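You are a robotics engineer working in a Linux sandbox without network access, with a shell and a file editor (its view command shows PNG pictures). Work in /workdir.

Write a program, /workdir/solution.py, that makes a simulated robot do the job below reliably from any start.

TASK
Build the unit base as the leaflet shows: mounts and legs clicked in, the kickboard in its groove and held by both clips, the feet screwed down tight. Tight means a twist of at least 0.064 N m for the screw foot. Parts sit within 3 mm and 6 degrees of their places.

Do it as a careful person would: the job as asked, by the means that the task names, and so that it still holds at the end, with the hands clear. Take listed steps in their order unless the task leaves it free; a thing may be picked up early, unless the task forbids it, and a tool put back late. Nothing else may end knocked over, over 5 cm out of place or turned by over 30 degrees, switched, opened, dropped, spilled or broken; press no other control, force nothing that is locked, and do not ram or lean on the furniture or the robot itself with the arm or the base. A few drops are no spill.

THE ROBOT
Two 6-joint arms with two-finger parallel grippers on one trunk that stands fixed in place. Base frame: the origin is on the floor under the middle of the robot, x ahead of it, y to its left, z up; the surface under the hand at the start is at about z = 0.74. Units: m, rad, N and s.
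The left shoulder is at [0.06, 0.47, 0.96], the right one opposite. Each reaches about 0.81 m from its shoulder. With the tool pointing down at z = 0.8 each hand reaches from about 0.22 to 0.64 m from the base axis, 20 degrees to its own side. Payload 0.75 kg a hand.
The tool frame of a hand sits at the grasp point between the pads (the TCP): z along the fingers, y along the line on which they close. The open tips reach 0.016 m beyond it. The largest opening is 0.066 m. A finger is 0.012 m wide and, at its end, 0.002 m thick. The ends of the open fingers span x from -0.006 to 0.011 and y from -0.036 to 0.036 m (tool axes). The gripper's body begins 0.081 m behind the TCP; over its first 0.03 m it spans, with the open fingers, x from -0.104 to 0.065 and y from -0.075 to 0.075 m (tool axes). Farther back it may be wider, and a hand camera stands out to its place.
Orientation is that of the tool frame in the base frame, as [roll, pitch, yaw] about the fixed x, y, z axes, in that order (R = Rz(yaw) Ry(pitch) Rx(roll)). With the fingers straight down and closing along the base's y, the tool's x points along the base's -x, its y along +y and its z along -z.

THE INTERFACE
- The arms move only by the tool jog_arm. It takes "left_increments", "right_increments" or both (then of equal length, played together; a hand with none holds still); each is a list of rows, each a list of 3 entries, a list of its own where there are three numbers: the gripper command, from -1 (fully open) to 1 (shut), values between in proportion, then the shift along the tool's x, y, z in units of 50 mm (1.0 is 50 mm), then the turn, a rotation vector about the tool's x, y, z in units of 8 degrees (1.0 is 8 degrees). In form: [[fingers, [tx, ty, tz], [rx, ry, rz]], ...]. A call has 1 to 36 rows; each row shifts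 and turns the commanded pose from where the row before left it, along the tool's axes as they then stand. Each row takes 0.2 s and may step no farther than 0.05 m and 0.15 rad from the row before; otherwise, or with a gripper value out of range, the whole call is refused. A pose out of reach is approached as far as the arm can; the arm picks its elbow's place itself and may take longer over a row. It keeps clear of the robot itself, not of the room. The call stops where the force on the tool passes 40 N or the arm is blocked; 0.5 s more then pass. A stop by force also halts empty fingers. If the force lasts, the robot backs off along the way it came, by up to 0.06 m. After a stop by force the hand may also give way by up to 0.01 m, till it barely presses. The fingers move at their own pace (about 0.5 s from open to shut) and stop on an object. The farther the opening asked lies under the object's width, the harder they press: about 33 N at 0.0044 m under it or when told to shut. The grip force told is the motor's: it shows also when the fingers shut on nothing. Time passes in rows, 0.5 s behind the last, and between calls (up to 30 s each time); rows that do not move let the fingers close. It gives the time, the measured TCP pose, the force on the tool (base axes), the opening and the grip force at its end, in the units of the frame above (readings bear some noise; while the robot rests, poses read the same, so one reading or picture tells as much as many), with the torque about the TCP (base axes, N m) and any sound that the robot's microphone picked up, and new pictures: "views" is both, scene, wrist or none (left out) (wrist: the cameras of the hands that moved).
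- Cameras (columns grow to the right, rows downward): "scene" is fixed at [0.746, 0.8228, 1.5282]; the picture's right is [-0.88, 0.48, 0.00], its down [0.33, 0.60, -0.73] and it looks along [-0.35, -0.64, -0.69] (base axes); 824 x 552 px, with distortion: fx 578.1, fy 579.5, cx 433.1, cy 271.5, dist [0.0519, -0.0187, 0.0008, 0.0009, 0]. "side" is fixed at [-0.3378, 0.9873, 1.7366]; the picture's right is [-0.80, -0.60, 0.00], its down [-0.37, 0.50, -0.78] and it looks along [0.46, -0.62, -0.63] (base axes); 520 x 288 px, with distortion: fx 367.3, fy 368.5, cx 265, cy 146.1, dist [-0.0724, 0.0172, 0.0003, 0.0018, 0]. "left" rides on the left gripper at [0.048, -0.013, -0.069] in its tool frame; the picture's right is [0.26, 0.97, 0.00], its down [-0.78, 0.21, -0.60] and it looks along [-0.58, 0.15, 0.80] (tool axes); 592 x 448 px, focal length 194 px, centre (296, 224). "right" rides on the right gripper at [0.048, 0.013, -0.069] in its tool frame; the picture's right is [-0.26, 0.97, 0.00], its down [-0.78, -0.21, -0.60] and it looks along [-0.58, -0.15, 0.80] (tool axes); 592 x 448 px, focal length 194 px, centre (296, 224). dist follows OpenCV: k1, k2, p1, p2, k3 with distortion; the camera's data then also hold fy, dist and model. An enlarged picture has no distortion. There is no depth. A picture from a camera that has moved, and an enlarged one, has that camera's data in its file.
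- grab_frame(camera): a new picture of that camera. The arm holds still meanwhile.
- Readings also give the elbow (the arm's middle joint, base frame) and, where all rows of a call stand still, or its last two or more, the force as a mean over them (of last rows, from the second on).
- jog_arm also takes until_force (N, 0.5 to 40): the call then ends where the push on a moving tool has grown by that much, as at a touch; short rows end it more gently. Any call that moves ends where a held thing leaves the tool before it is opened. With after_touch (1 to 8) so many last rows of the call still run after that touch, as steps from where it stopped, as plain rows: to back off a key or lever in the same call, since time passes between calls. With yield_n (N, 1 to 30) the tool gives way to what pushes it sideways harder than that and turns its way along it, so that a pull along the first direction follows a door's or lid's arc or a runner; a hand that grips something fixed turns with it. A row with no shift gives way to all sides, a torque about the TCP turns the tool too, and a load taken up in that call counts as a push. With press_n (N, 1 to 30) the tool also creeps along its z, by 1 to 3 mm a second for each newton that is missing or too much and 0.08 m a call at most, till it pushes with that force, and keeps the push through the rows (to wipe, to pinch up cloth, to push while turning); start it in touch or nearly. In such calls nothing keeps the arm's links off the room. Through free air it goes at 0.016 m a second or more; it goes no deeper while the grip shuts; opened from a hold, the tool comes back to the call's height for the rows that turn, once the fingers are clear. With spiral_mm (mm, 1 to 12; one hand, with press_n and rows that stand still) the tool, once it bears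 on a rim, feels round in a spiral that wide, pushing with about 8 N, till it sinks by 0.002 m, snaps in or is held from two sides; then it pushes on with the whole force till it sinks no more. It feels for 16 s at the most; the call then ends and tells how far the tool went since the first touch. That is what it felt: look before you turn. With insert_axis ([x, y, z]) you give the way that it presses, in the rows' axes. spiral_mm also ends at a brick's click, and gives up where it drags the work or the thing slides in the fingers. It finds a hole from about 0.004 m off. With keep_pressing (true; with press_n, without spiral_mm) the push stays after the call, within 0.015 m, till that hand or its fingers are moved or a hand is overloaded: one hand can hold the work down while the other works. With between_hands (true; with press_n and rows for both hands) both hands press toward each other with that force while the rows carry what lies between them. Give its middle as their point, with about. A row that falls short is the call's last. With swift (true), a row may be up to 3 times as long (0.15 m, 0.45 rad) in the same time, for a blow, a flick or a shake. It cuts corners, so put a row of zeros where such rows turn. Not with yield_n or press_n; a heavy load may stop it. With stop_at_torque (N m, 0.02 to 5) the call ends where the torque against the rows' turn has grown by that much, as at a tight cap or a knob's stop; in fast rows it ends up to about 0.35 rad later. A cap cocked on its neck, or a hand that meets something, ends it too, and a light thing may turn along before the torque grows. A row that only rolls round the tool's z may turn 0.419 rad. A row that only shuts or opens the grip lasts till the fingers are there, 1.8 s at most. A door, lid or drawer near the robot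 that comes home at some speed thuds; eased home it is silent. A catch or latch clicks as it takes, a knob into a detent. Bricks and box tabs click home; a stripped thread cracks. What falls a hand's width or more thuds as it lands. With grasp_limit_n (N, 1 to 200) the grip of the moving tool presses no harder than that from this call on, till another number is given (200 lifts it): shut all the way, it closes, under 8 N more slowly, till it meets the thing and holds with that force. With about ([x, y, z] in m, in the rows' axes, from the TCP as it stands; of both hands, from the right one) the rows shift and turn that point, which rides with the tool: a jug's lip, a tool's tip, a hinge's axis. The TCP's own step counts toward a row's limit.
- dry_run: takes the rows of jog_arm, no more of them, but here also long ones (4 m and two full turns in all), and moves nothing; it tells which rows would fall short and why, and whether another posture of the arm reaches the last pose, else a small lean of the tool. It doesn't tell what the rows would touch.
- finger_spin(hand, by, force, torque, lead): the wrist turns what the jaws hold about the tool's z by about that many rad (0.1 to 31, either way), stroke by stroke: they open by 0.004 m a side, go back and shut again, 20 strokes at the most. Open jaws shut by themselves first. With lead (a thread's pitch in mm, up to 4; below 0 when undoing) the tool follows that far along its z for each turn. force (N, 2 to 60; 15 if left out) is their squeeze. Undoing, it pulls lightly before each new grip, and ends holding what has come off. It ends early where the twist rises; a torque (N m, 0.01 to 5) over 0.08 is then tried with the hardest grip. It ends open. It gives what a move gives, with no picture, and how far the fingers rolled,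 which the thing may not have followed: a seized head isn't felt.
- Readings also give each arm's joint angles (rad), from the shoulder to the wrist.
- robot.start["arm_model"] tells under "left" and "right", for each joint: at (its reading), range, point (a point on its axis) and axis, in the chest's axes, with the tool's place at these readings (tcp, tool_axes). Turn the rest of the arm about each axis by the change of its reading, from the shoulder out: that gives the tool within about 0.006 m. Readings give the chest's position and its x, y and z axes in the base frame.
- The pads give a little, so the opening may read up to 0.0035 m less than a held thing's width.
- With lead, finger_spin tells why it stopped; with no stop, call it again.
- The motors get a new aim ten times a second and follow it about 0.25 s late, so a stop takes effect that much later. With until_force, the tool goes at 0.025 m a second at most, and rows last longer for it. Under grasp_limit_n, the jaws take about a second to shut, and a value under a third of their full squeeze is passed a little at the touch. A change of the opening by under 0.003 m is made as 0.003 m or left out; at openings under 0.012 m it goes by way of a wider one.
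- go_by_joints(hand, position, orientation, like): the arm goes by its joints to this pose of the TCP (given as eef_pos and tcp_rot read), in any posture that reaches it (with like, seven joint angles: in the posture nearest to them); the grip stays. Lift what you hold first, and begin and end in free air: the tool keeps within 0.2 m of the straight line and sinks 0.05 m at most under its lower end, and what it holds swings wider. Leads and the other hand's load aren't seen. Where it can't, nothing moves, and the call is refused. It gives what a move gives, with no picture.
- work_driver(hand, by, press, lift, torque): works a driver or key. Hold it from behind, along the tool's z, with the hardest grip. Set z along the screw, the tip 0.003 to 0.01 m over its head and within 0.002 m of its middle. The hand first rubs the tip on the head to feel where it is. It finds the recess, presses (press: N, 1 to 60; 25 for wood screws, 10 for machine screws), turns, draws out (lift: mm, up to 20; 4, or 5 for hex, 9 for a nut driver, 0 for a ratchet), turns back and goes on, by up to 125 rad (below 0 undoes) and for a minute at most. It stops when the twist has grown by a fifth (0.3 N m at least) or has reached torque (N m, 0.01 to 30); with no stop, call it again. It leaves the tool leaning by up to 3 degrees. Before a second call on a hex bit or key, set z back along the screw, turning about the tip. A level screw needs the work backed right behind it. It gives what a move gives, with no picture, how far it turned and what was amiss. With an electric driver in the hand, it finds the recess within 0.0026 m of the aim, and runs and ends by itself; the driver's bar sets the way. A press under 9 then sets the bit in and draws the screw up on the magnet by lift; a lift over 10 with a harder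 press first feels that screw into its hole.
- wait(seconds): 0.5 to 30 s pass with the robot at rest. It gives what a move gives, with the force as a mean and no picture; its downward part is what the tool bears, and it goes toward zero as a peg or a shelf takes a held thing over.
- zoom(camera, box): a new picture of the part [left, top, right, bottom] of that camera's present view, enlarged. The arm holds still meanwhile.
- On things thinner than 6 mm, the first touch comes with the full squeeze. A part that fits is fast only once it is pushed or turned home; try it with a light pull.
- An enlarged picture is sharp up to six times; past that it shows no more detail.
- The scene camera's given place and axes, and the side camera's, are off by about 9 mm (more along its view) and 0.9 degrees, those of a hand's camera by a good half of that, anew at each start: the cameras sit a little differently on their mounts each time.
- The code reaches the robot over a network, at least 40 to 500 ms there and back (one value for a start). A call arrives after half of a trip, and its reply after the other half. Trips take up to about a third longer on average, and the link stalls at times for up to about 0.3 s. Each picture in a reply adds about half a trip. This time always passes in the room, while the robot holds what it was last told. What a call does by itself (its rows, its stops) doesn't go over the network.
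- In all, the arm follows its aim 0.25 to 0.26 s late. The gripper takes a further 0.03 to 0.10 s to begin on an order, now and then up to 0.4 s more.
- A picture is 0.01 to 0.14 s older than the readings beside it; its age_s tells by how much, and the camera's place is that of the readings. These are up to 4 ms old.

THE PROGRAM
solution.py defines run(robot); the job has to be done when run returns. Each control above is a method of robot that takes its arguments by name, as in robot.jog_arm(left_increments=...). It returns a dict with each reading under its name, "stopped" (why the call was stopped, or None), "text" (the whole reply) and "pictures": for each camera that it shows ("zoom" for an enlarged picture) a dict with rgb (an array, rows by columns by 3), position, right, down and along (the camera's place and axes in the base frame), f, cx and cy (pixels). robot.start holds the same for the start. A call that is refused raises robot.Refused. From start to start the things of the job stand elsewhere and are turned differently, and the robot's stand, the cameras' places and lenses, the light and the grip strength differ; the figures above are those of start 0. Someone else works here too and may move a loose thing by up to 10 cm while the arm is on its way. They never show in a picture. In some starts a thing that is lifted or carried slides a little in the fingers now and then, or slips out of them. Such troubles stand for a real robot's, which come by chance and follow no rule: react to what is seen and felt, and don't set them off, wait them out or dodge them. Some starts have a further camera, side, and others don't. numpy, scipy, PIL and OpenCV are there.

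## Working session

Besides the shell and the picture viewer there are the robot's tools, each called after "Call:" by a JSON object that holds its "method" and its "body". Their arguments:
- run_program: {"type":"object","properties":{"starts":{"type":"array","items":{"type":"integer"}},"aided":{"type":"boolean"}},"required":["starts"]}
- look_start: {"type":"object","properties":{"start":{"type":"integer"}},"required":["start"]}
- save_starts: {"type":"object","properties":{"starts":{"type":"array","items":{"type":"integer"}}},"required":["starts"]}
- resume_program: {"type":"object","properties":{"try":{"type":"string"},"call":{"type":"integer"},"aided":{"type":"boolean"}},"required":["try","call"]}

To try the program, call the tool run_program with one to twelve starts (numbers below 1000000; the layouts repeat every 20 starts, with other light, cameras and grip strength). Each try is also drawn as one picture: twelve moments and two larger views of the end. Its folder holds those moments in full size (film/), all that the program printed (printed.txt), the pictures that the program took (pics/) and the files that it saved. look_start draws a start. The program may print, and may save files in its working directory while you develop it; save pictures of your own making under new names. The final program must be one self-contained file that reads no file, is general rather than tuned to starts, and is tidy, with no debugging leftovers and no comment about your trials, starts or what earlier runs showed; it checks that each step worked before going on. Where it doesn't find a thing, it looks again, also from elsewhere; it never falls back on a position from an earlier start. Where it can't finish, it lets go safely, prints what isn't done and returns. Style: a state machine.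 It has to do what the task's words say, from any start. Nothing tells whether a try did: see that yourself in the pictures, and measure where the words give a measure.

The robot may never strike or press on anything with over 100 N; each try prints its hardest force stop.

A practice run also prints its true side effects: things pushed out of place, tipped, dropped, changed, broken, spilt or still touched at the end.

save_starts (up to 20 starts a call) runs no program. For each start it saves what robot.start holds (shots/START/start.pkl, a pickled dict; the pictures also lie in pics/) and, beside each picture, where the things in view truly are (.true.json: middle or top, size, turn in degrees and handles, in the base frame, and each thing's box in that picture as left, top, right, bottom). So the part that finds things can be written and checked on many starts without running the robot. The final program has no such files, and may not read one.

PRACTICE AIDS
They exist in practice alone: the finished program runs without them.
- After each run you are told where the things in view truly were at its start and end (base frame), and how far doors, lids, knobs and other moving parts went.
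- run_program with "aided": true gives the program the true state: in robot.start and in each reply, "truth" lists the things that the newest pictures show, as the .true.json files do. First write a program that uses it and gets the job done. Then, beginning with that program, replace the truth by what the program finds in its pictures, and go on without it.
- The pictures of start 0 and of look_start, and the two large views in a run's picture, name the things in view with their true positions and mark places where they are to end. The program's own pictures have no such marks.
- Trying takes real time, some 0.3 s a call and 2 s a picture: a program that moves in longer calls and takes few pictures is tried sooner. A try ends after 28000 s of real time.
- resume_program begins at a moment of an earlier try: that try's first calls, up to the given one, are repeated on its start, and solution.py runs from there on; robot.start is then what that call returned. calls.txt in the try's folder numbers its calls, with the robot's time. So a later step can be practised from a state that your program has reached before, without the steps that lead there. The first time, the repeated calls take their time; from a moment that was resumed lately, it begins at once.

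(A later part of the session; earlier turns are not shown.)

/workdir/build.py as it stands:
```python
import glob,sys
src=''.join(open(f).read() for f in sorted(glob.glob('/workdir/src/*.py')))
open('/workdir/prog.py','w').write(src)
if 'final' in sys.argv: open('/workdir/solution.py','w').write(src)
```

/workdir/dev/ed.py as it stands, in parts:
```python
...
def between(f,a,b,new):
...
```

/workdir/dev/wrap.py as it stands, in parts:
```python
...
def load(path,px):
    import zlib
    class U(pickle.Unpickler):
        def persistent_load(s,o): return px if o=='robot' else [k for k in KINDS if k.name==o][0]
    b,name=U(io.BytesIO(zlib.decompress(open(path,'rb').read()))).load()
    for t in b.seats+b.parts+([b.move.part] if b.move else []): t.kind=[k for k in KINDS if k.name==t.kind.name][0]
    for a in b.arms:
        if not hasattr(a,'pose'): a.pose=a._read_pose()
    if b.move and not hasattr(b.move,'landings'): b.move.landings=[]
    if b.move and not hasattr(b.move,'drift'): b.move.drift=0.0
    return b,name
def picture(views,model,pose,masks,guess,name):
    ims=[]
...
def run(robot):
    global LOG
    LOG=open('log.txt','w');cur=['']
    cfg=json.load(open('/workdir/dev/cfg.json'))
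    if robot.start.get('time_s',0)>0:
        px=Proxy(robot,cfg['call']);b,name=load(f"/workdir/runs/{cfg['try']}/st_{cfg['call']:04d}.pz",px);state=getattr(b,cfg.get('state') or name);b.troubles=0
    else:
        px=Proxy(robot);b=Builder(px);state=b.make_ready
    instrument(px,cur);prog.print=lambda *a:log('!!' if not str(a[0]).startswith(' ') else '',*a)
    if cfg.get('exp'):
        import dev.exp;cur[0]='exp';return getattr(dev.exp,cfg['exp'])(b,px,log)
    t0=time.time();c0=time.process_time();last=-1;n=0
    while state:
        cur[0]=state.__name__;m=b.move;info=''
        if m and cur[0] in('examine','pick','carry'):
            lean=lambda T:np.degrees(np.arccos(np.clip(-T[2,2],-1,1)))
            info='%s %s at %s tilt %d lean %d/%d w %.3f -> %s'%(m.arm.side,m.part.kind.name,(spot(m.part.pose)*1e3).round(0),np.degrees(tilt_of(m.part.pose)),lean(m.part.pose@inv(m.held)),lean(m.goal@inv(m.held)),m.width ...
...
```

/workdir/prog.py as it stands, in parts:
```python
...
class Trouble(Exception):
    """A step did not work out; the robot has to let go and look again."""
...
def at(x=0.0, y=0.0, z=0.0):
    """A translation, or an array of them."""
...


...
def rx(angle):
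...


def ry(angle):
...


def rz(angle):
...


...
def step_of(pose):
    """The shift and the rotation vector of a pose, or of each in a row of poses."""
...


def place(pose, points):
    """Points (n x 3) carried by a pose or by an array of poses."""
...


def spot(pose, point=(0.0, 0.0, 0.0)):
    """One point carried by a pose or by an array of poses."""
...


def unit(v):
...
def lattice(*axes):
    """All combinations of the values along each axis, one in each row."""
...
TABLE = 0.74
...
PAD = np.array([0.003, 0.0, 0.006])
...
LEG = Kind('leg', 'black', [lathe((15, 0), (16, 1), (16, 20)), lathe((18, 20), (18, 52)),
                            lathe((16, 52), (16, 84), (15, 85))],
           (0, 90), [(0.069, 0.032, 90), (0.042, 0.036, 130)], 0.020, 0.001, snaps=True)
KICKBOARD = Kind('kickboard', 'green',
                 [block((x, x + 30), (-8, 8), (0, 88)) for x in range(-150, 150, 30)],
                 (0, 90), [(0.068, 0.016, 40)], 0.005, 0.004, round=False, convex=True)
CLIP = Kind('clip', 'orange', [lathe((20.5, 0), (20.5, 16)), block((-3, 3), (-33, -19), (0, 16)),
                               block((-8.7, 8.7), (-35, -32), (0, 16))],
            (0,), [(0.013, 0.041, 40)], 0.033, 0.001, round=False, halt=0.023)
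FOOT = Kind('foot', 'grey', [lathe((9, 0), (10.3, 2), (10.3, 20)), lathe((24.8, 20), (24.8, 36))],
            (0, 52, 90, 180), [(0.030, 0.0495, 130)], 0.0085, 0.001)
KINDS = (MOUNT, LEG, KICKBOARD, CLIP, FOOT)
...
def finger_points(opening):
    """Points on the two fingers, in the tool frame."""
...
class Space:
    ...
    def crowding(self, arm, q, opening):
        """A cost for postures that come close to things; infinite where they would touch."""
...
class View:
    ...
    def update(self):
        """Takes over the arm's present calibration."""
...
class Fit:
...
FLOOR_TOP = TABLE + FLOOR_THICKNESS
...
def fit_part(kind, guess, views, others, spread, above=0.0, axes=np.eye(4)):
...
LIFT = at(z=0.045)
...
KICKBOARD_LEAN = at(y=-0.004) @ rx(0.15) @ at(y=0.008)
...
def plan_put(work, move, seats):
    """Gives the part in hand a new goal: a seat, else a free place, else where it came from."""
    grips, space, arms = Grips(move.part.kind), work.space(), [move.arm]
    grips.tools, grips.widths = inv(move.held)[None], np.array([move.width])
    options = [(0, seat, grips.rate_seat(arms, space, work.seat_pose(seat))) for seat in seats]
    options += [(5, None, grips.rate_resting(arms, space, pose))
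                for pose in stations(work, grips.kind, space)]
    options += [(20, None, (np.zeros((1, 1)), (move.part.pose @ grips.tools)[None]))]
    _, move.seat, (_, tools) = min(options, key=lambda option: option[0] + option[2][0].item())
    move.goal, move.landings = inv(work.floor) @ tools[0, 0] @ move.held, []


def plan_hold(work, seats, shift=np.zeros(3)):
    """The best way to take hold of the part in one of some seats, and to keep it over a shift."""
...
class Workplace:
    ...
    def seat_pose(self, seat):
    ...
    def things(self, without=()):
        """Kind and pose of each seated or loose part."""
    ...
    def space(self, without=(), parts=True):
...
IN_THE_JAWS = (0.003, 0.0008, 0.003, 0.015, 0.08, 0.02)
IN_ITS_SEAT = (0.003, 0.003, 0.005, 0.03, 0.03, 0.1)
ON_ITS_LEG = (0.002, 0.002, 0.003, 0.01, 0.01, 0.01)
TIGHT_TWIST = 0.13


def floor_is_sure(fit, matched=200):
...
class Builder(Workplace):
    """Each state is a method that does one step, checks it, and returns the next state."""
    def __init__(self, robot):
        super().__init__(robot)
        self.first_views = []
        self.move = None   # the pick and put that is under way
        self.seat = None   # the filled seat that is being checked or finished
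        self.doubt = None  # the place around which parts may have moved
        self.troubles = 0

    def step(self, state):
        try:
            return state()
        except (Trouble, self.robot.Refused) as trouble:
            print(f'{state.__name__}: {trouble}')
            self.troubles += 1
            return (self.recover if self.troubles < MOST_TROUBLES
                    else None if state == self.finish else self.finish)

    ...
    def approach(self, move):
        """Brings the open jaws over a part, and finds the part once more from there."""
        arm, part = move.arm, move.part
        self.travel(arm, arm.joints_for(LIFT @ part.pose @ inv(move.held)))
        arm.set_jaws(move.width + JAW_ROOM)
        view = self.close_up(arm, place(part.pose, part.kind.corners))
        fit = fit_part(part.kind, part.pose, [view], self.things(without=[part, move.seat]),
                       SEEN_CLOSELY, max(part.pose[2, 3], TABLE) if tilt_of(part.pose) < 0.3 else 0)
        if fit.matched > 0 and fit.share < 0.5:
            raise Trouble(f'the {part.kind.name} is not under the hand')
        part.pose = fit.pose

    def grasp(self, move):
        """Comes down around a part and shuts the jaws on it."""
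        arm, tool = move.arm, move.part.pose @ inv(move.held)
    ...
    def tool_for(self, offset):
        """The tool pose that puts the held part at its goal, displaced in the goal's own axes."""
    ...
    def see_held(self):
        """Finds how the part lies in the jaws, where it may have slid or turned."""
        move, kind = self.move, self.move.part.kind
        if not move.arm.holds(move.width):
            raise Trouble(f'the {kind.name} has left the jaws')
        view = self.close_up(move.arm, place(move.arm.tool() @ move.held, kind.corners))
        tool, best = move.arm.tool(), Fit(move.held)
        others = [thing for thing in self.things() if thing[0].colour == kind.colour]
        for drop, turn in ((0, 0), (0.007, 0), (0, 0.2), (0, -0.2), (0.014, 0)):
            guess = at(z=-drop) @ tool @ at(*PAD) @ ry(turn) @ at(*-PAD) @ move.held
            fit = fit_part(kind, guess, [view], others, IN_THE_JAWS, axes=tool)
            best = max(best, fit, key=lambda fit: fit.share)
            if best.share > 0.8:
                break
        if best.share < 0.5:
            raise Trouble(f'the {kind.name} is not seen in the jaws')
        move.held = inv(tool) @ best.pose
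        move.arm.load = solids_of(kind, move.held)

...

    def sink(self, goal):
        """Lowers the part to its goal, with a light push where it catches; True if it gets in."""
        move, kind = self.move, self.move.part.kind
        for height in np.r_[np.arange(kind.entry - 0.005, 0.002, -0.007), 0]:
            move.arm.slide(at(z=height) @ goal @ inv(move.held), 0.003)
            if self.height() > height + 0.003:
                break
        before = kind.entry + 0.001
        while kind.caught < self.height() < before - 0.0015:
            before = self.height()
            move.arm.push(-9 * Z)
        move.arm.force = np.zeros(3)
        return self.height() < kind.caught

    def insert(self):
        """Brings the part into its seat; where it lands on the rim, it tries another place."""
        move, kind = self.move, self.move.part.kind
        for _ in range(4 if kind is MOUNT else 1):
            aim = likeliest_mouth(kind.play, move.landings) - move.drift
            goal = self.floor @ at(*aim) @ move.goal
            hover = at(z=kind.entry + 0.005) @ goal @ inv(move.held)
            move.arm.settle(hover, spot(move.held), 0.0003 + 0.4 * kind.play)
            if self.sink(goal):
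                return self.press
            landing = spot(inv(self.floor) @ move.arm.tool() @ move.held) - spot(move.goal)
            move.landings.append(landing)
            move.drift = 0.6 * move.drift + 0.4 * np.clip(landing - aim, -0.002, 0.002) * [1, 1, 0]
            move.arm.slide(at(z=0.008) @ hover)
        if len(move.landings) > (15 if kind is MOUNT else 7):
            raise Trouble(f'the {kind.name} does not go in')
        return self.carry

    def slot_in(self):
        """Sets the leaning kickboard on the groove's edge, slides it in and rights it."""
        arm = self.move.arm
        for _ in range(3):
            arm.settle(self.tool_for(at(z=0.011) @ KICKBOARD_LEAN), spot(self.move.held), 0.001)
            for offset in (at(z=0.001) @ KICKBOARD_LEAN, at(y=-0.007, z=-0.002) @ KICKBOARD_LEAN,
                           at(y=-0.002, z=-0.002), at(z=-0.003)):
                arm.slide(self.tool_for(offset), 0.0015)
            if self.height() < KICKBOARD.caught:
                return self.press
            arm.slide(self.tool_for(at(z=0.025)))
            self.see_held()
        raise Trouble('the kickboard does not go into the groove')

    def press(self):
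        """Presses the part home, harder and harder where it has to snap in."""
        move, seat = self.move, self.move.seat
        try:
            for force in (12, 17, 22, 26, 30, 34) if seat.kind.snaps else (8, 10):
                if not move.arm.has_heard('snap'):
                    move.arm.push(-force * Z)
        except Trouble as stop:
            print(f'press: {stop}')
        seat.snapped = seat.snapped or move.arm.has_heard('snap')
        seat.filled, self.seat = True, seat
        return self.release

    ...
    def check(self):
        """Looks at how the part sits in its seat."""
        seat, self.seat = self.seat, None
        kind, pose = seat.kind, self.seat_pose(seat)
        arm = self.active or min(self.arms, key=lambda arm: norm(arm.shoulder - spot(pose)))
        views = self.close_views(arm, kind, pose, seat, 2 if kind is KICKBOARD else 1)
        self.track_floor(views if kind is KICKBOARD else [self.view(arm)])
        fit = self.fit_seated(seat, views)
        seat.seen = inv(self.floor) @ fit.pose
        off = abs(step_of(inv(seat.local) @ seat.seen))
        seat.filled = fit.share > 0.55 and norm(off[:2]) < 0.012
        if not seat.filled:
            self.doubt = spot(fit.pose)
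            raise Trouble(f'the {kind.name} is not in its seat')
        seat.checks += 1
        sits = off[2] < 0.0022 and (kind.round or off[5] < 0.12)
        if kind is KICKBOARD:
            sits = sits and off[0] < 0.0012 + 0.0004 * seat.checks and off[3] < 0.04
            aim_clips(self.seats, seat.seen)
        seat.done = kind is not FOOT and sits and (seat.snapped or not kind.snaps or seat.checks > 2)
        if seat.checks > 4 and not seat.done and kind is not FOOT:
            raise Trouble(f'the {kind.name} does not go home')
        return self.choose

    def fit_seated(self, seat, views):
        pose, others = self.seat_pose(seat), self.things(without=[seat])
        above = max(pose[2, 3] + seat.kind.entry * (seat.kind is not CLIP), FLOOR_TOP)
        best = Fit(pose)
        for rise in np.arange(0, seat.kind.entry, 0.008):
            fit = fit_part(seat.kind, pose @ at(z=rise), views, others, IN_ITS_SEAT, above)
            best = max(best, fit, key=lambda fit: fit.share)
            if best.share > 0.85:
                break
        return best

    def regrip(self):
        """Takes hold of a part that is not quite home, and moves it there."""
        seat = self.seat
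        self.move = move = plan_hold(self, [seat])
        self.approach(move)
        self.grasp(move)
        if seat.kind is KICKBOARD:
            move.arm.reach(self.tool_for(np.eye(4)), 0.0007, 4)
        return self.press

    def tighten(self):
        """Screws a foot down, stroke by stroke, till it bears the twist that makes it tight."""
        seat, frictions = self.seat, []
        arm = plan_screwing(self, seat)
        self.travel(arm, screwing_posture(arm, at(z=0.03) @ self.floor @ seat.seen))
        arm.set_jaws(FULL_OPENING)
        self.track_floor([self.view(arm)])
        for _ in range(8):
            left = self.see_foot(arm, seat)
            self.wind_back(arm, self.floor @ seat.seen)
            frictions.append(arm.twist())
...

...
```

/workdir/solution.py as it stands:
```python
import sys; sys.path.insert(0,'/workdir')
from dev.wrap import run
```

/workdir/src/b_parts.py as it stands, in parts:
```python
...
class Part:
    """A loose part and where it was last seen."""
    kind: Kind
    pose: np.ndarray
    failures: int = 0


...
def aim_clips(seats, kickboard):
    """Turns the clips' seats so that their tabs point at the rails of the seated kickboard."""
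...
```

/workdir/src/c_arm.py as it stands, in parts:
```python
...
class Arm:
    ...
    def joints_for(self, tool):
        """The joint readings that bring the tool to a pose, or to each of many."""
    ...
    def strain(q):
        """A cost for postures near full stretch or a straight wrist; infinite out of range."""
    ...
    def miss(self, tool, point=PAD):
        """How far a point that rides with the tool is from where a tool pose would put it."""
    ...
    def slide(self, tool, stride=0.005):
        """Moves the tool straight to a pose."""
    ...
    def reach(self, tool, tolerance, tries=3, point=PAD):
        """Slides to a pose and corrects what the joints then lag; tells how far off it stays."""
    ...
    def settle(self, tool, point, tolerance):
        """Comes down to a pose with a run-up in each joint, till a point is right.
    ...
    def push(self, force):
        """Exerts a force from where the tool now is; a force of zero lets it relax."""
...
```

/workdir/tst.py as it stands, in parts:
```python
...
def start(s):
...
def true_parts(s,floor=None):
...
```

```bash
cd /workdir && export OMP_NUM_THREADS=1 && python3 - <<'E'
from dev.ed import *
sub('k',"""IN_ITS_SEAT =""","""BETWEEN_FLAT_PADS = (0.0005, 0.0004, 0.005, 0.003, 0.08, 0.008)
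IN_ITS_SEAT =""")
sub('k',"TIGHT_TWIST = 0.13\n","""TIGHT_TWIST = 0.13
TAB_TRIALS = [at(y=y) @ rz(turn) for y in (-0.0015, 0.0005) for turn in (0.0, 0.04, -0.04)]
""")
sub('k',"""        except (Trouble, self.robot.Refused) as trouble:
""","""        except Exception as trouble:  # whatever it was, the hand must be made safe
""")
sub('k',"""            raise Trouble(f'the {part.kind.name} is not under the hand')
        part.pose = fit.pose
""","""            raise Trouble(f'the {part.kind.name} is not under the hand')
        if part.kind is KICKBOARD:  # its ends are out of sight from here
            fit.pose = fit.pose @ at(x=-spot(inv(part.pose) @ fit.pose)[0])
        part.pose = fit.pose
""")
sub('k',"""        self.doubt = None
        move.arm.slide(at(z=0.03) @ move.arm.tool())
""","""        self.doubt, move.origin = None, move.arm.tool()
        move.arm.slide(at(z=0.03) @ move.origin)
""")
sub('k',"""        for drop, turn in ((0, 0), (0.007, 0), (0, 0.2), (0, -0.2), (0.014, 0)):
            guess = at(z=-drop) @ tool @ at(*PAD) @ ry(turn) @ at(*-PAD) @ move.held
            fit = fit_part(kind, guess, [view], others, IN_THE_JAWS, axes=tool)
""","""        for drop, turn in ((0, 0), (0.007, 0), (0, 0.2), (0, -0.2), (0.014, 0)):
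            guess = at(z=-drop) @ tool @ at(*PAD) @ ry(turn) @ at(*-PAD) @ move.held
            spread, axes = (BETWEEN_FLAT_PADS, guess) if kind is KICKBOARD else (IN_THE_JAWS, tool)
            fit = fit_part(kind, guess, [view], others, spread, axes=axes)
""")
between('k',"    def sink(self, goal):","    def insert(self):",'''    def lower(self, goal, heights):
        """Lowers the part from one height over a goal to the next, till something holds it up."""
        for height in heights:
            tool = at(z=height) @ goal @ inv(self.move.held)
            self.move.arm.slide(tool, 0.003)
            if self.move.arm.miss(tool, spot(self.move.held))[2] < -0.003:
                break

    def sink(self, goal):
        """Lowers the part to its goal, with a light push where it catches; True if it gets in."""
        move, kind = self.move, self.move.part.kind
        self.lower(goal, [*np.arange(kind.entry - 0.005, kind.halt + 0.002, -0.007), kind.halt])
        before = kind.entry + 0.001
        while kind.caught < self.height() < before - 0.0015:
            before = self.height()
            move.arm.push(-9 * Z)
        move.arm.force = np.zeros(3)
        return self.height() < kind.caught

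''')
sub('k',"""            if self.sink(goal):
                return self.press
""","""            if self.sink(goal):
                return self.hook_in if kind is CLIP else self.press
""")
between('k',"    def slot_in(self):","    def press(self):",'''    def hook_in(self):
        """Guides the tab of a clip that is on its leg along the kickboard and into the rail.

        A clip that is held up is let go where it is: pulled back, it would wedge on the leg.
        """
        move, seat = self.move, self.move.seat
        goal = self.floor @ move.goal @ TAB_TRIALS[seat.checks % len(TAB_TRIALS)]
        self.lower(goal, [height for height in (0.0225, 0.0165) if height < self.height() + 0.004])
        if self.height() < 0.0185:
            self.lower(self.floor @ move.goal, (0.01, 0.004, -0.001))
        seat.filled, self.seat = True, seat
        return self.release

    def slot_in(self):
        """Sets the leaning kickboard on the groove's edge, slides it in and rights it."""
        move, arm = self.move, self.move.arm
        for _ in range(3):
            arm.settle(self.tool_for(at(z=0.014) @ KICKBOARD_LEAN), spot(move.held), 0.001)
            self.lower(self.floor @ move.goal @ KICKBOARD_LEAN, np.arange(0.006, -0.008, -0.002))
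            move.held = inv(arm.tool()) @ at(z=0.0043 - self.height()) @ arm.tool() @ move.held
            for offset in (at(z=0.001) @ KICKBOARD_LEAN, at(y=-0.007, z=-0.002) @ KICKBOARD_LEAN,
                           at(y=-0.002, z=-0.002), at(z=-0.003)):
                arm.slide(self.tool_for(offset), 0.0015)
            if self.height() < KICKBOARD.caught:
                arm.reach(self.tool_for(at(z=0.001)), 0.0007)
                return self.press
            arm.slide(self.tool_for(at(z=0.025)))
            self.see_held()
        raise Trouble('the kickboard does not go into the groove')

''')
between('k',"        fit = self.fit_seated(seat, views)","    def tighten(self):",'''        fit = self.fit_seated(seat, views)
        seat.seen = inv(self.floor) @ fit.pose
        off = abs(step_of(inv(seat.local) @ seat.seen))
        seat.filled = fit.share > 0.55 and norm(off[:2]) < 0.012 and norm(off[3:5]) < 0.15
        if not seat.filled:
            seat.done = seat.snapped = False
            if fit.share > 0.85:
                self.parts.append(Part(kind, fit.pose))
            else:
                self.doubt = spot(fit.pose)
            raise Trouble(f'the {kind.name} is not in its seat')
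        seat.checks += 1
        sits = off[2] < 0.0022 and (kind.round or off[5] < 0.09)
        if kind is KICKBOARD:
            sits = sits and off[0] < min(0.0008 + 0.0004 * seat.checks, 0.0022) and off[3] < 0.04
            aim_clips(self.seats, seat.seen)
        if kind is CLIP and not sits:
            self.seat = next(other for other in self.seats if other.kind is KICKBOARD)
        seat.done = kind is not FOOT and sits and (seat.snapped or not kind.snaps or seat.checks > 2)
        if seat.checks > 6 and not seat.done and kind is not FOOT:
            raise Trouble(f'the {kind.name} does not go home')
        return self.choose

    def fit_seated(self, seat, views):
        """Fits a part in its seat, or else above it or leaning in it."""
        pose, others = self.seat_pose(seat), self.things(without=[seat])
        above = max(pose[2, 3] + seat.kind.entry * (seat.kind is not CLIP), FLOOR_TOP)
        offsets = list(at(z=np.arange(0, seat.kind.entry, 0.007)))
        if seat.kind is KICKBOARD:
            offsets += [rx(-0.12), at(y=-0.004, z=0.003) @ rx(-0.25), rx(0.12)]
        best = Fit(pose)
        for offset in offsets:
            fit = fit_part(seat.kind, pose @ offset, views, others, IN_ITS_SEAT, above)
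            best = max(best, fit, key=lambda fit: fit.share)
            if best.share > 0.88:
                break
        return best

    def regrip(self):
        """Takes hold of a part that is not quite home, and moves it there."""
        seat = self.seat
        self.move = move = plan_hold(self, [seat])
        if not move:
            raise Trouble(f'there is no way to take hold of the {seat.kind.name}')
        self.approach(move)
        self.grasp(move)
        if seat.kind is KICKBOARD:
            move.arm.reach(self.tool_for(at(z=0.001)), 0.0007, 4)
        return self.hook_in if seat.kind is CLIP else self.press

''')
sub('g',"""    failures: int = 0
    landings""","""    origin: np.ndarray = None  # the tool's pose where it took the part
    failures: int = 0
    landings""")
sub('g',"""    options += [(20, None, (np.zeros((1, 1)), (move.part.pose @ grips.tools)[None]))]
""","""    corners = [place(pose, grips.kind.corners) for pose in (move.part.pose, move.origin @ move.held)]
    back = at(z=corners[0][:, 2].min() - corners[1][:, 2].min()) @ move.origin
    options += [(20, None, (np.zeros((1, 1)), back[None, None]))]
""")
sub('w',"""    if b.move and not hasattr(b.move,'drift'): b.move.drift=0.0
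""","""    if b.move and not hasattr(b.move,'drift'): b.move.drift=0.0
    if b.move and b.move.origin is None: b.move.origin=b.move.part.pose@inv(b.move.held)
""")
sub('w',"""prog.print=lambda *a:log('!!' if not str(a[0]).startswith(' ') else '',*a)""","""prog.print=lambda *a:log('!!' if not str(a[0]).startswith(' ') else '',*a,*([traceback.format_exc()] if sys.exc_info()[0] not in (None,Trouble) else []))""")
E
python3 build.py; cat > dev/cfg.json <<'E'
{"until":"b.troubles>3 or done>=11","try":"031_start108","call":948}
E
ls runs/031_start108/st_08* runs/031_start115/st_07*
```

```text
runs/031_start108/st_0814.pz
runs/031_start108/st_0820.pz
runs/031_start108/st_0829.pz
runs/031_start108/st_0840.pz
runs/031_start108/st_0846.pz
runs/031_start108/st_0859.pz
runs/031_start108/st_0866.pz
runs/031_start108/st_0890.pz
runs/031_start108/st_0898.pz
runs/031_start115/st_0709.pz
runs/031_start115/st_0714.pz
runs/031_start115/st_0720.pz
runs/031_start115/st_0731.pz
runs/031_start115/st_0737.pz
runs/031_start115/st_0761.pz
runs/031_start115/st_0767.pz
runs/031_start115/st_0773.pz
runs/031_start115/st_0794.pz
```

```bash
cd /workdir && export OMP_NUM_THREADS=1 && cat dev/plan.py; ls dev; python3 - <<'E'
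import sys; sys.path.insert(0,'/workdir')
from tst import *
for s in range(20):
    for k,P,t in true_parts(s):
        c=spot(P,k.middle);d=[c[:2]-np.array([.06,.47*g]) for g in(1,-1)];d=min(d,key=norm)
        if norm(d)>0.6:
            a=np.degrees(np.arccos(abs(unit(d)@P[:2,2]))) if k is LEG else 0
            print(s,k.name,(c*1e3).round(0),'dist %.0f'%(norm(d)*1e3),'off radial %.0f'%a,'tilt',t)
E
```

```text
import sys; sys.path.insert(0,'/workdir')
from tst import *
EDGE={0:.17,1:.17,2:.215,6:.17,9:.265,10:.27,11:.265,12:.22,13:.22,14:.21,18:.2,19:.215}
def world(s):
    b,vs,_=survey(s)
    for a in b.arms:learn_colours(a,[v for v in vs if v.arm is a and v.seen is not None],b.floor)
    V=vs[-20:];F=carve(V,b.floor)
    b.table=find_table(F);G=np.maximum(bare_ground(),find_leaflet(F,b.table));H=find_holders(vs,b.table)
    b.parts=find_parts(V,F,b.table&(G<0.8),Space(G,H+[place(b.floor,FLOOR_BLOCK)]).heights,[],[s.kind for s in b.seats])
    K=[p.pose for p in b.parts if p.kind is KICKBOARD][0]
    b.ground=Space(G,H+[place(K,KICKBOARD_STAND)]).heights
    return dict(table=b.table,ground=b.ground,floor=b.floor,parts=[(p.kind.name,p.pose) for p in b.parts])
import os
for s in map(int,sys.argv[1:]):
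    f=f'dev/w{s}.pkl'
    if not os.path.exists(f): pickle.dump(world(s),open(f,'wb'))
    d=pickle.load(open(f,'rb'));b=Builder(start(s%20));b.__dict__.update(d);K={k.name:k for k in KINDS}
    b.parts=[Part(K[n],p) for n,p in d['parts']];out=[];t0=time.time()
    for it in range(50):
        open_=[t for t in b.seats if not t.done]
        if not open_:break
        kind=open_[0].kind;parts=[p for p in b.parts if p.kind is kind];st=[p for p in parts if (abs(spot(inv(b.floor)@p.pose)[:2])<FLOOR_HALF).all()]
        if not st and b.seats[0].done+b.seats[1].done+b.seats[2].done+b.seats[3].done:
            sh=plan_drag(b)
            if sh is not None: sh=sh[1];b.floor=at(*sh)@b.floor;out.append('SHIFT(%d,%d)'%tuple(sh[:2]*1e3));continue
        try:
            m=plan_move(b,st or parts,[t for t in open_ if t.kind is kind]);m=plan_move(b,[m.part],[t for t in open_ if t.kind is kind])
        except Trouble: out.append('STUCK '+kind.name+str([(spot(p.pose,kind.middle)[:2]*1e3).round() for p in parts]));break
        lean=lambda T:np.degrees(np.arccos(np.clip(-T[2,2],-1,1)))+.5
        out.append('%s%s%d/%d%s'%(kind.name[0].upper(),m.arm.side[0],lean(m.part.pose@inv(m.held)),lean(b.floor@m.goal@inv(m.held)),'' if m.seat else '>'+'%d'%(np.degrees(tilt_of(m.goal))+.5)+'t'*bool(place(m.goal,kind.corners)[:,2].min()<-.01)))
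        if m.seat:
            m.seat.filled=m.seat.done=True;b.parts.remove(m.part)
            if kind is FOOT: out[-1]+='r%d'%(1e3*min(norm((spot(b.seat_pose(m.seat))-a.shoulder)[:2]) for a in b.arms))
        else: m.part.pose=b.floor@m.goal
    print(s,'%.0fs'%(time.time()-t0),' '.join(out))
__pycache__
cal.pkl
cal1.py
cal2.py
cal3.py
cal4.py
cal5.py
cal6.py
cfg.json
cls.py
col.pkl
col.py
col2.py
det.py
ed.py
exp.py
kb.py
leaf.py
lg.sh
mem.py
mos.py
pic.py
plan.py
rail.py
st.py
stand.py
sum.sh
tip.py
w0.pkl
w101.pkl
w102.pkl
w106.pkl
w109.pkl
w110.pkl
w111.pkl
w112.pkl
w113.pkl
w114.pkl
w118.pkl
w119.pkl
wrap.py
0 foot [ 609. -205.  758.] dist 610 off radial 0 tilt 0
0 leg [ 586. -113.  758.] dist 636 off radial 19 tilt 90
1 foot [608. -77. 758.] dist 674 off radial 0 tilt 0
1 foot [ 635. -211.  758.] dist 631 off radial 0 tilt 0
2 mount [620. 159. 757.] dist 641 off radial 0 tilt 0
2 leg [ 641. -298.  758.] dist 606 off radial 87 tilt 90
3 leg [ 582. -123.  758.] dist 627 off radial 79 tilt 90
3 foot [ 671. -166.  758.] dist 682 off radial 0 tilt 0
4 mount [710. 283. 757.] dist 676 off radial 0 tilt 0
4 foot [ 697. -344.  758.] dist 649 off radial 0 tilt 0
5 foot [ 600. -194.  758.] dist 606 off radial 0 tilt 0
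5 leg [607. -99. 758.] dist 661 off radial 26 tilt 90
6 leg [ 586. -145.  758.] dist 618 off radial 52 tilt 90
7 mount [672. 268. 757.] dist 644 off radial 0 tilt 0
7 leg [ 624. -166.  758.] dist 641 off radial 20 tilt 90
8 mount [658. 573. 757.] dist 607 off radial 0 tilt 0
8 foot [ 607. -213.  758.] dist 604 off radial 0 tilt 0
8 leg [ 598. -125.  758.] dist 639 off radial 34 tilt 90
9 foot [ 690. -381.  758.] dist 636 off radial 0 tilt 0
9 mount [707. 451. 757.] dist 647 off radial 0 tilt 0
9 leg [ 633. -169.  782.] dist 647 off radial 90 tilt 0
9 foot [ 647. -249.  758.] dist 627 off radial 0 tilt 0
10 foot [ 663. -329.  758.] dist 619 off radial 0 tilt 0
10 mount [712. 520. 757.] dist 654 off radial 0 tilt 0
10 leg [ 558. -129.  758.] dist 604 off radial 42 tilt 90
10 leg [ 705. -186.  758.] dist 705 off radial 8 tilt 90
11 foot [ 640. -110.  758.] dist 683 off radial 0 tilt 0
11 mount [743. 544. 757.] dist 687 off radial 0 tilt 0
11 leg [ 551. -104.  758.] dist 612 off radial 25 tilt 90
11 leg [ 750. -213.  758.] dist 736 off radial 77 tilt 90
11 foot [ 675. -247.  758.] dist 654 off radial 0 tilt 0
12 foot [ 607. -210.  758.] dist 606 off radial 0 tilt 0
12 mount [680. 350. 757.] dist 632 off radial 0 tilt 0
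12 leg [ 591. -133.  758.] dist 629 off radial 54 tilt 90
13 foot [ 665. -393.  758.] dist 610 off radial 0 tilt 0
14 mount [705. 569. 757.] dist 653 off radial 0 tilt 0
14 mount [708. 373. 757.] dist 655 off radial 0 tilt 0
14 leg [ 620. -210.  758.] dist 617 off radial 25 tilt 90
15 mount [658. 399. 764.] dist 602 off radial 0 tilt 0
15 foot [ 642. -245.  758.] dist 624 off radial 0 tilt 0
15 mount [644. 314. 764.] dist 604 off radial 0 tilt 0
16 foot [ 647. -139.  758.] dist 674 off radial 0 tilt 0
16 foot [ 696. -231.  758.] dist 679 off radial 0 tilt 0
16 mount [729. 334. 757.] dist 683 off radial 0 tilt 0
17 leg [620. -37. 758.] dist 708 off radial 38 tilt 90
17 foot [ 618. -148.  758.] dist 644 off radial 0 tilt 0
18 mount [718. 303. 757.] dist 679 off radial 0 tilt 0
19 leg [ 605. -177.  758.] dist 619 off radial 22 tilt 90
```

```bash
cd /workdir && export OMP_NUM_THREADS=1 && cat > dev/far.py <<'E'
import sys; sys.path.insert(0,'/workdir')
from tst import *
d=pickle.load(open('dev/w111.pkl','rb'));b=Builder(start(11));b.__dict__.update(d);K={k.name:k for k in KINDS}
b.parts=[Part(K[n],p) for n,p in d['parts']]
for p in b.parts: print(p.kind.name,(spot(p.pose,p.kind.middle)*1e3).round(0),p.pose[:3,2].round(2))
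leg=max((p for p in b.parts if p.kind is LEG),key=lambda p:p.pose[0,3]);arm=b.arms[1];S=b.space(without=[leg])
rows=lattice((0.010,0.042,0.069),np.radians([0,15,-15,25,-25,35,-35]),np.radians(np.arange(0,360,5)),np.radians(np.arange(-180,181,5)),(0.006,0.010,0.012),(0.006,0.010,0.014,0.03))
h,k,t,l,dep,room=rows.T
w=np.where(h==0.042,0.036,0.032)
P=leg.pose@at(z=h);c=spot(P);P0=P.copy();P0[:,:3,3]=0
T=at(*c.T)@rz(k)@P0@rz(t)@ry(np.pi-l)@at(-0.003,0,-dep)
need=w/np.cos(k)+0.014*abs(np.tan(k))
ok=(T[:,2,2]<-0.3)&(need+room<0.067)&((k==0)|(room>0.007))
q=arm.joints_for(T);st=arm.strain(q)+arm.strain(arm.joints_for(LIFT@T));ok&=np.isfinite(st)
res=[]
for i in np.flatnonzero(ok):
    cr=S.crowding(arm,q[i],need[i]+room[i])
    if np.isfinite(cr): res.append((st[i]+cr,h[i],np.degrees(k[i]),np.degrees(np.arcsin(T[i,2,1])),np.degrees(np.arccos(-T[i,2,2])),dep[i]*1e3,room[i]*1e3,q[i,2],q[i,4],1e3*(place(T[i],finger_points(need[i]+room[i]))[:,2].min()-TABLE)))
res=np.array(sorted(res));print(len(res),'cost h skew sway lean depth room q2 q4 tipgap')
for kk in (0,15,25,35):
    r=res[abs(abs(res[:,2])-kk)<1] if len(res) else [];print(kk,len(r));print(r[:5])
E
python3 dev/far.py
```

```text
foot [ 397. -352.  758.] [-0.  0.  1.]
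mount [570. 409. 765.] [-0. -0.  1.]
mount [575. 495. 765.] [0. 0. 1.]
foot [ 501. -390.  758.] [0. 0. 1.]
mount [656. 404. 765.] [-0. -0.  1.]
foot [ 673. -254.  759.] [ 0. -0.  1.]
foot [ 639. -117.  758.] [ 0. -0.  1.]
leg [ 480. -113.  758.] [-0.26 -0.96 -0.  ]
leg [ 550. -110.  758.] [ 0.48  0.88 -0.  ]
leg [ 381. -147.  759.] [-1.   -0.07 -0.  ]
leg [ 748. -221.  758.] [-0.1   0.99  0.  ]
kickboard [509. 324. 788.] [-0.  0.  1.]
mount [752. 536. 757.] [ 0. -0.  1.]
clip [331. 419. 749.] [-0.  0.  1.]
clip [420. 495. 749.] [-0. -0.  1.]
0 cost h skew sway lean depth room q2 q4 tipgap
0 0
[]
15 0
[]
25 0
[]
35 0
[]
```

```bash
cd /workdir && export OMP_NUM_THREADS=1 && sed -i 's/S=b.space(without=\[leg\])/S=b.space(without=b.parts)/' dev/far.py && python3 dev/far.py | tail -26
```

```text
mount [575. 495. 765.] [0. 0. 1.]
foot [ 501. -390.  758.] [0. 0. 1.]
mount [656. 404. 765.] [-0. -0.  1.]
foot [ 673. -254.  759.] [ 0. -0.  1.]
foot [ 639. -117.  758.] [ 0. -0.  1.]
leg [ 480. -113.  758.] [-0.26 -0.96 -0.  ]
leg [ 550. -110.  758.] [ 0.48  0.88 -0.  ]
leg [ 381. -147.  759.] [-1.   -0.07 -0.  ]
leg [ 748. -221.  758.] [-0.1   0.99  0.  ]
kickboard [509. 324. 788.] [-0.  0.  1.]
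mount [752. 536. 757.] [ 0. -0.  1.]
clip [331. 419. 749.] [-0.  0.  1.]
clip [420. 495. 749.] [-0. -0.  1.]
6 cost h skew sway lean depth room q2 q4 tipgap
0 6
[[  0.71   0.01   0.   -45.    45.    12.     6.     0.76   0.46   0.63]
 [  0.78   0.01   0.   -45.    45.22  12.     6.     0.81   0.39   0.33]
 [  0.83   0.01   0.    45.    45.    12.     6.     0.78   0.45   0.63]
 [  0.84   0.01   0.    45.    45.87  12.     6.     0.83   0.36   0.06]
 [  0.88   0.01   0.    45.    45.22  12.     6.     0.82   0.38   0.33]]
15 0
[]
25 0
[]
35 0
[]
```

Call:
{"method": "look_start", "body": {"start": 11}}

```text
time_s: 0.0
left_eef_pos: [0.273, 0.099, 1.0697]
left_tcp_rot: [3.123, -0.011, 3.138]
left_ft_force: [-0.8, 0.3, -0.2]
left_wrist_torque: [0.0, 0.0, -0.03]
left_width: 0.066
left_finger_force: 0.1
left_joint angles: [1.049, 0.258, 0.0, 1.197, 0.0, 1.707, 1.045]
left_elbow: [0.127, 0.3539, 1.2351]
right_eef_pos: [0.3414, -0.2406, 1.0296]
right_tcp_rot: [-3.13, -0.014, -3.136]
right_ft_force: [0.1, 1.5, 0.4]
right_wrist_torque: [0.01, 0.01, 0.0]
right_width: 0.066
right_finger_force: 0.1
right_joint angles: [0.684, 0.03, 0.0, 1.637, -0.002, 1.494, 0.679]
right_elbow: [0.1129, -0.427, 1.258]
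chest position: [0.0001, 0.0002, 0.96]
chest axes: [[1.0, 0.0, 0.0], [0.0, 1.0, 0.0], [0.0, 0.0, 1.0]]
pictures: runs/032_start11/pics/000_scene.png, runs/032_start11/pics/000_right.png, runs/032_start11/pics/000_left.png, runs/032_start11/pics/000_side.png
```

View /workdir/runs/032_start11/pics/000_scene.png

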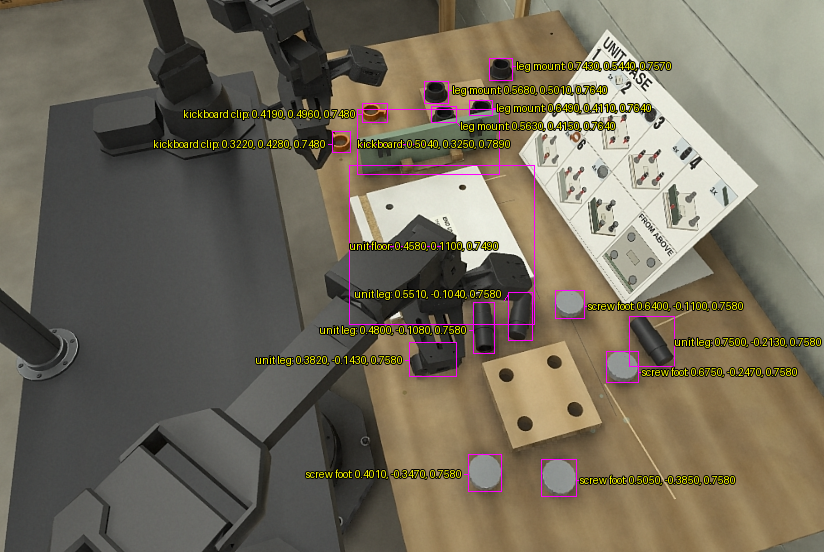

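```bash
cd /workdir
echo '{"until":"b.troubles>7 or px.n>2600"}' > dev/cfg.json; cat solution.py
```

```text
import sys; sys.path.insert(0,'/workdir')
from dev.wrap import run
```

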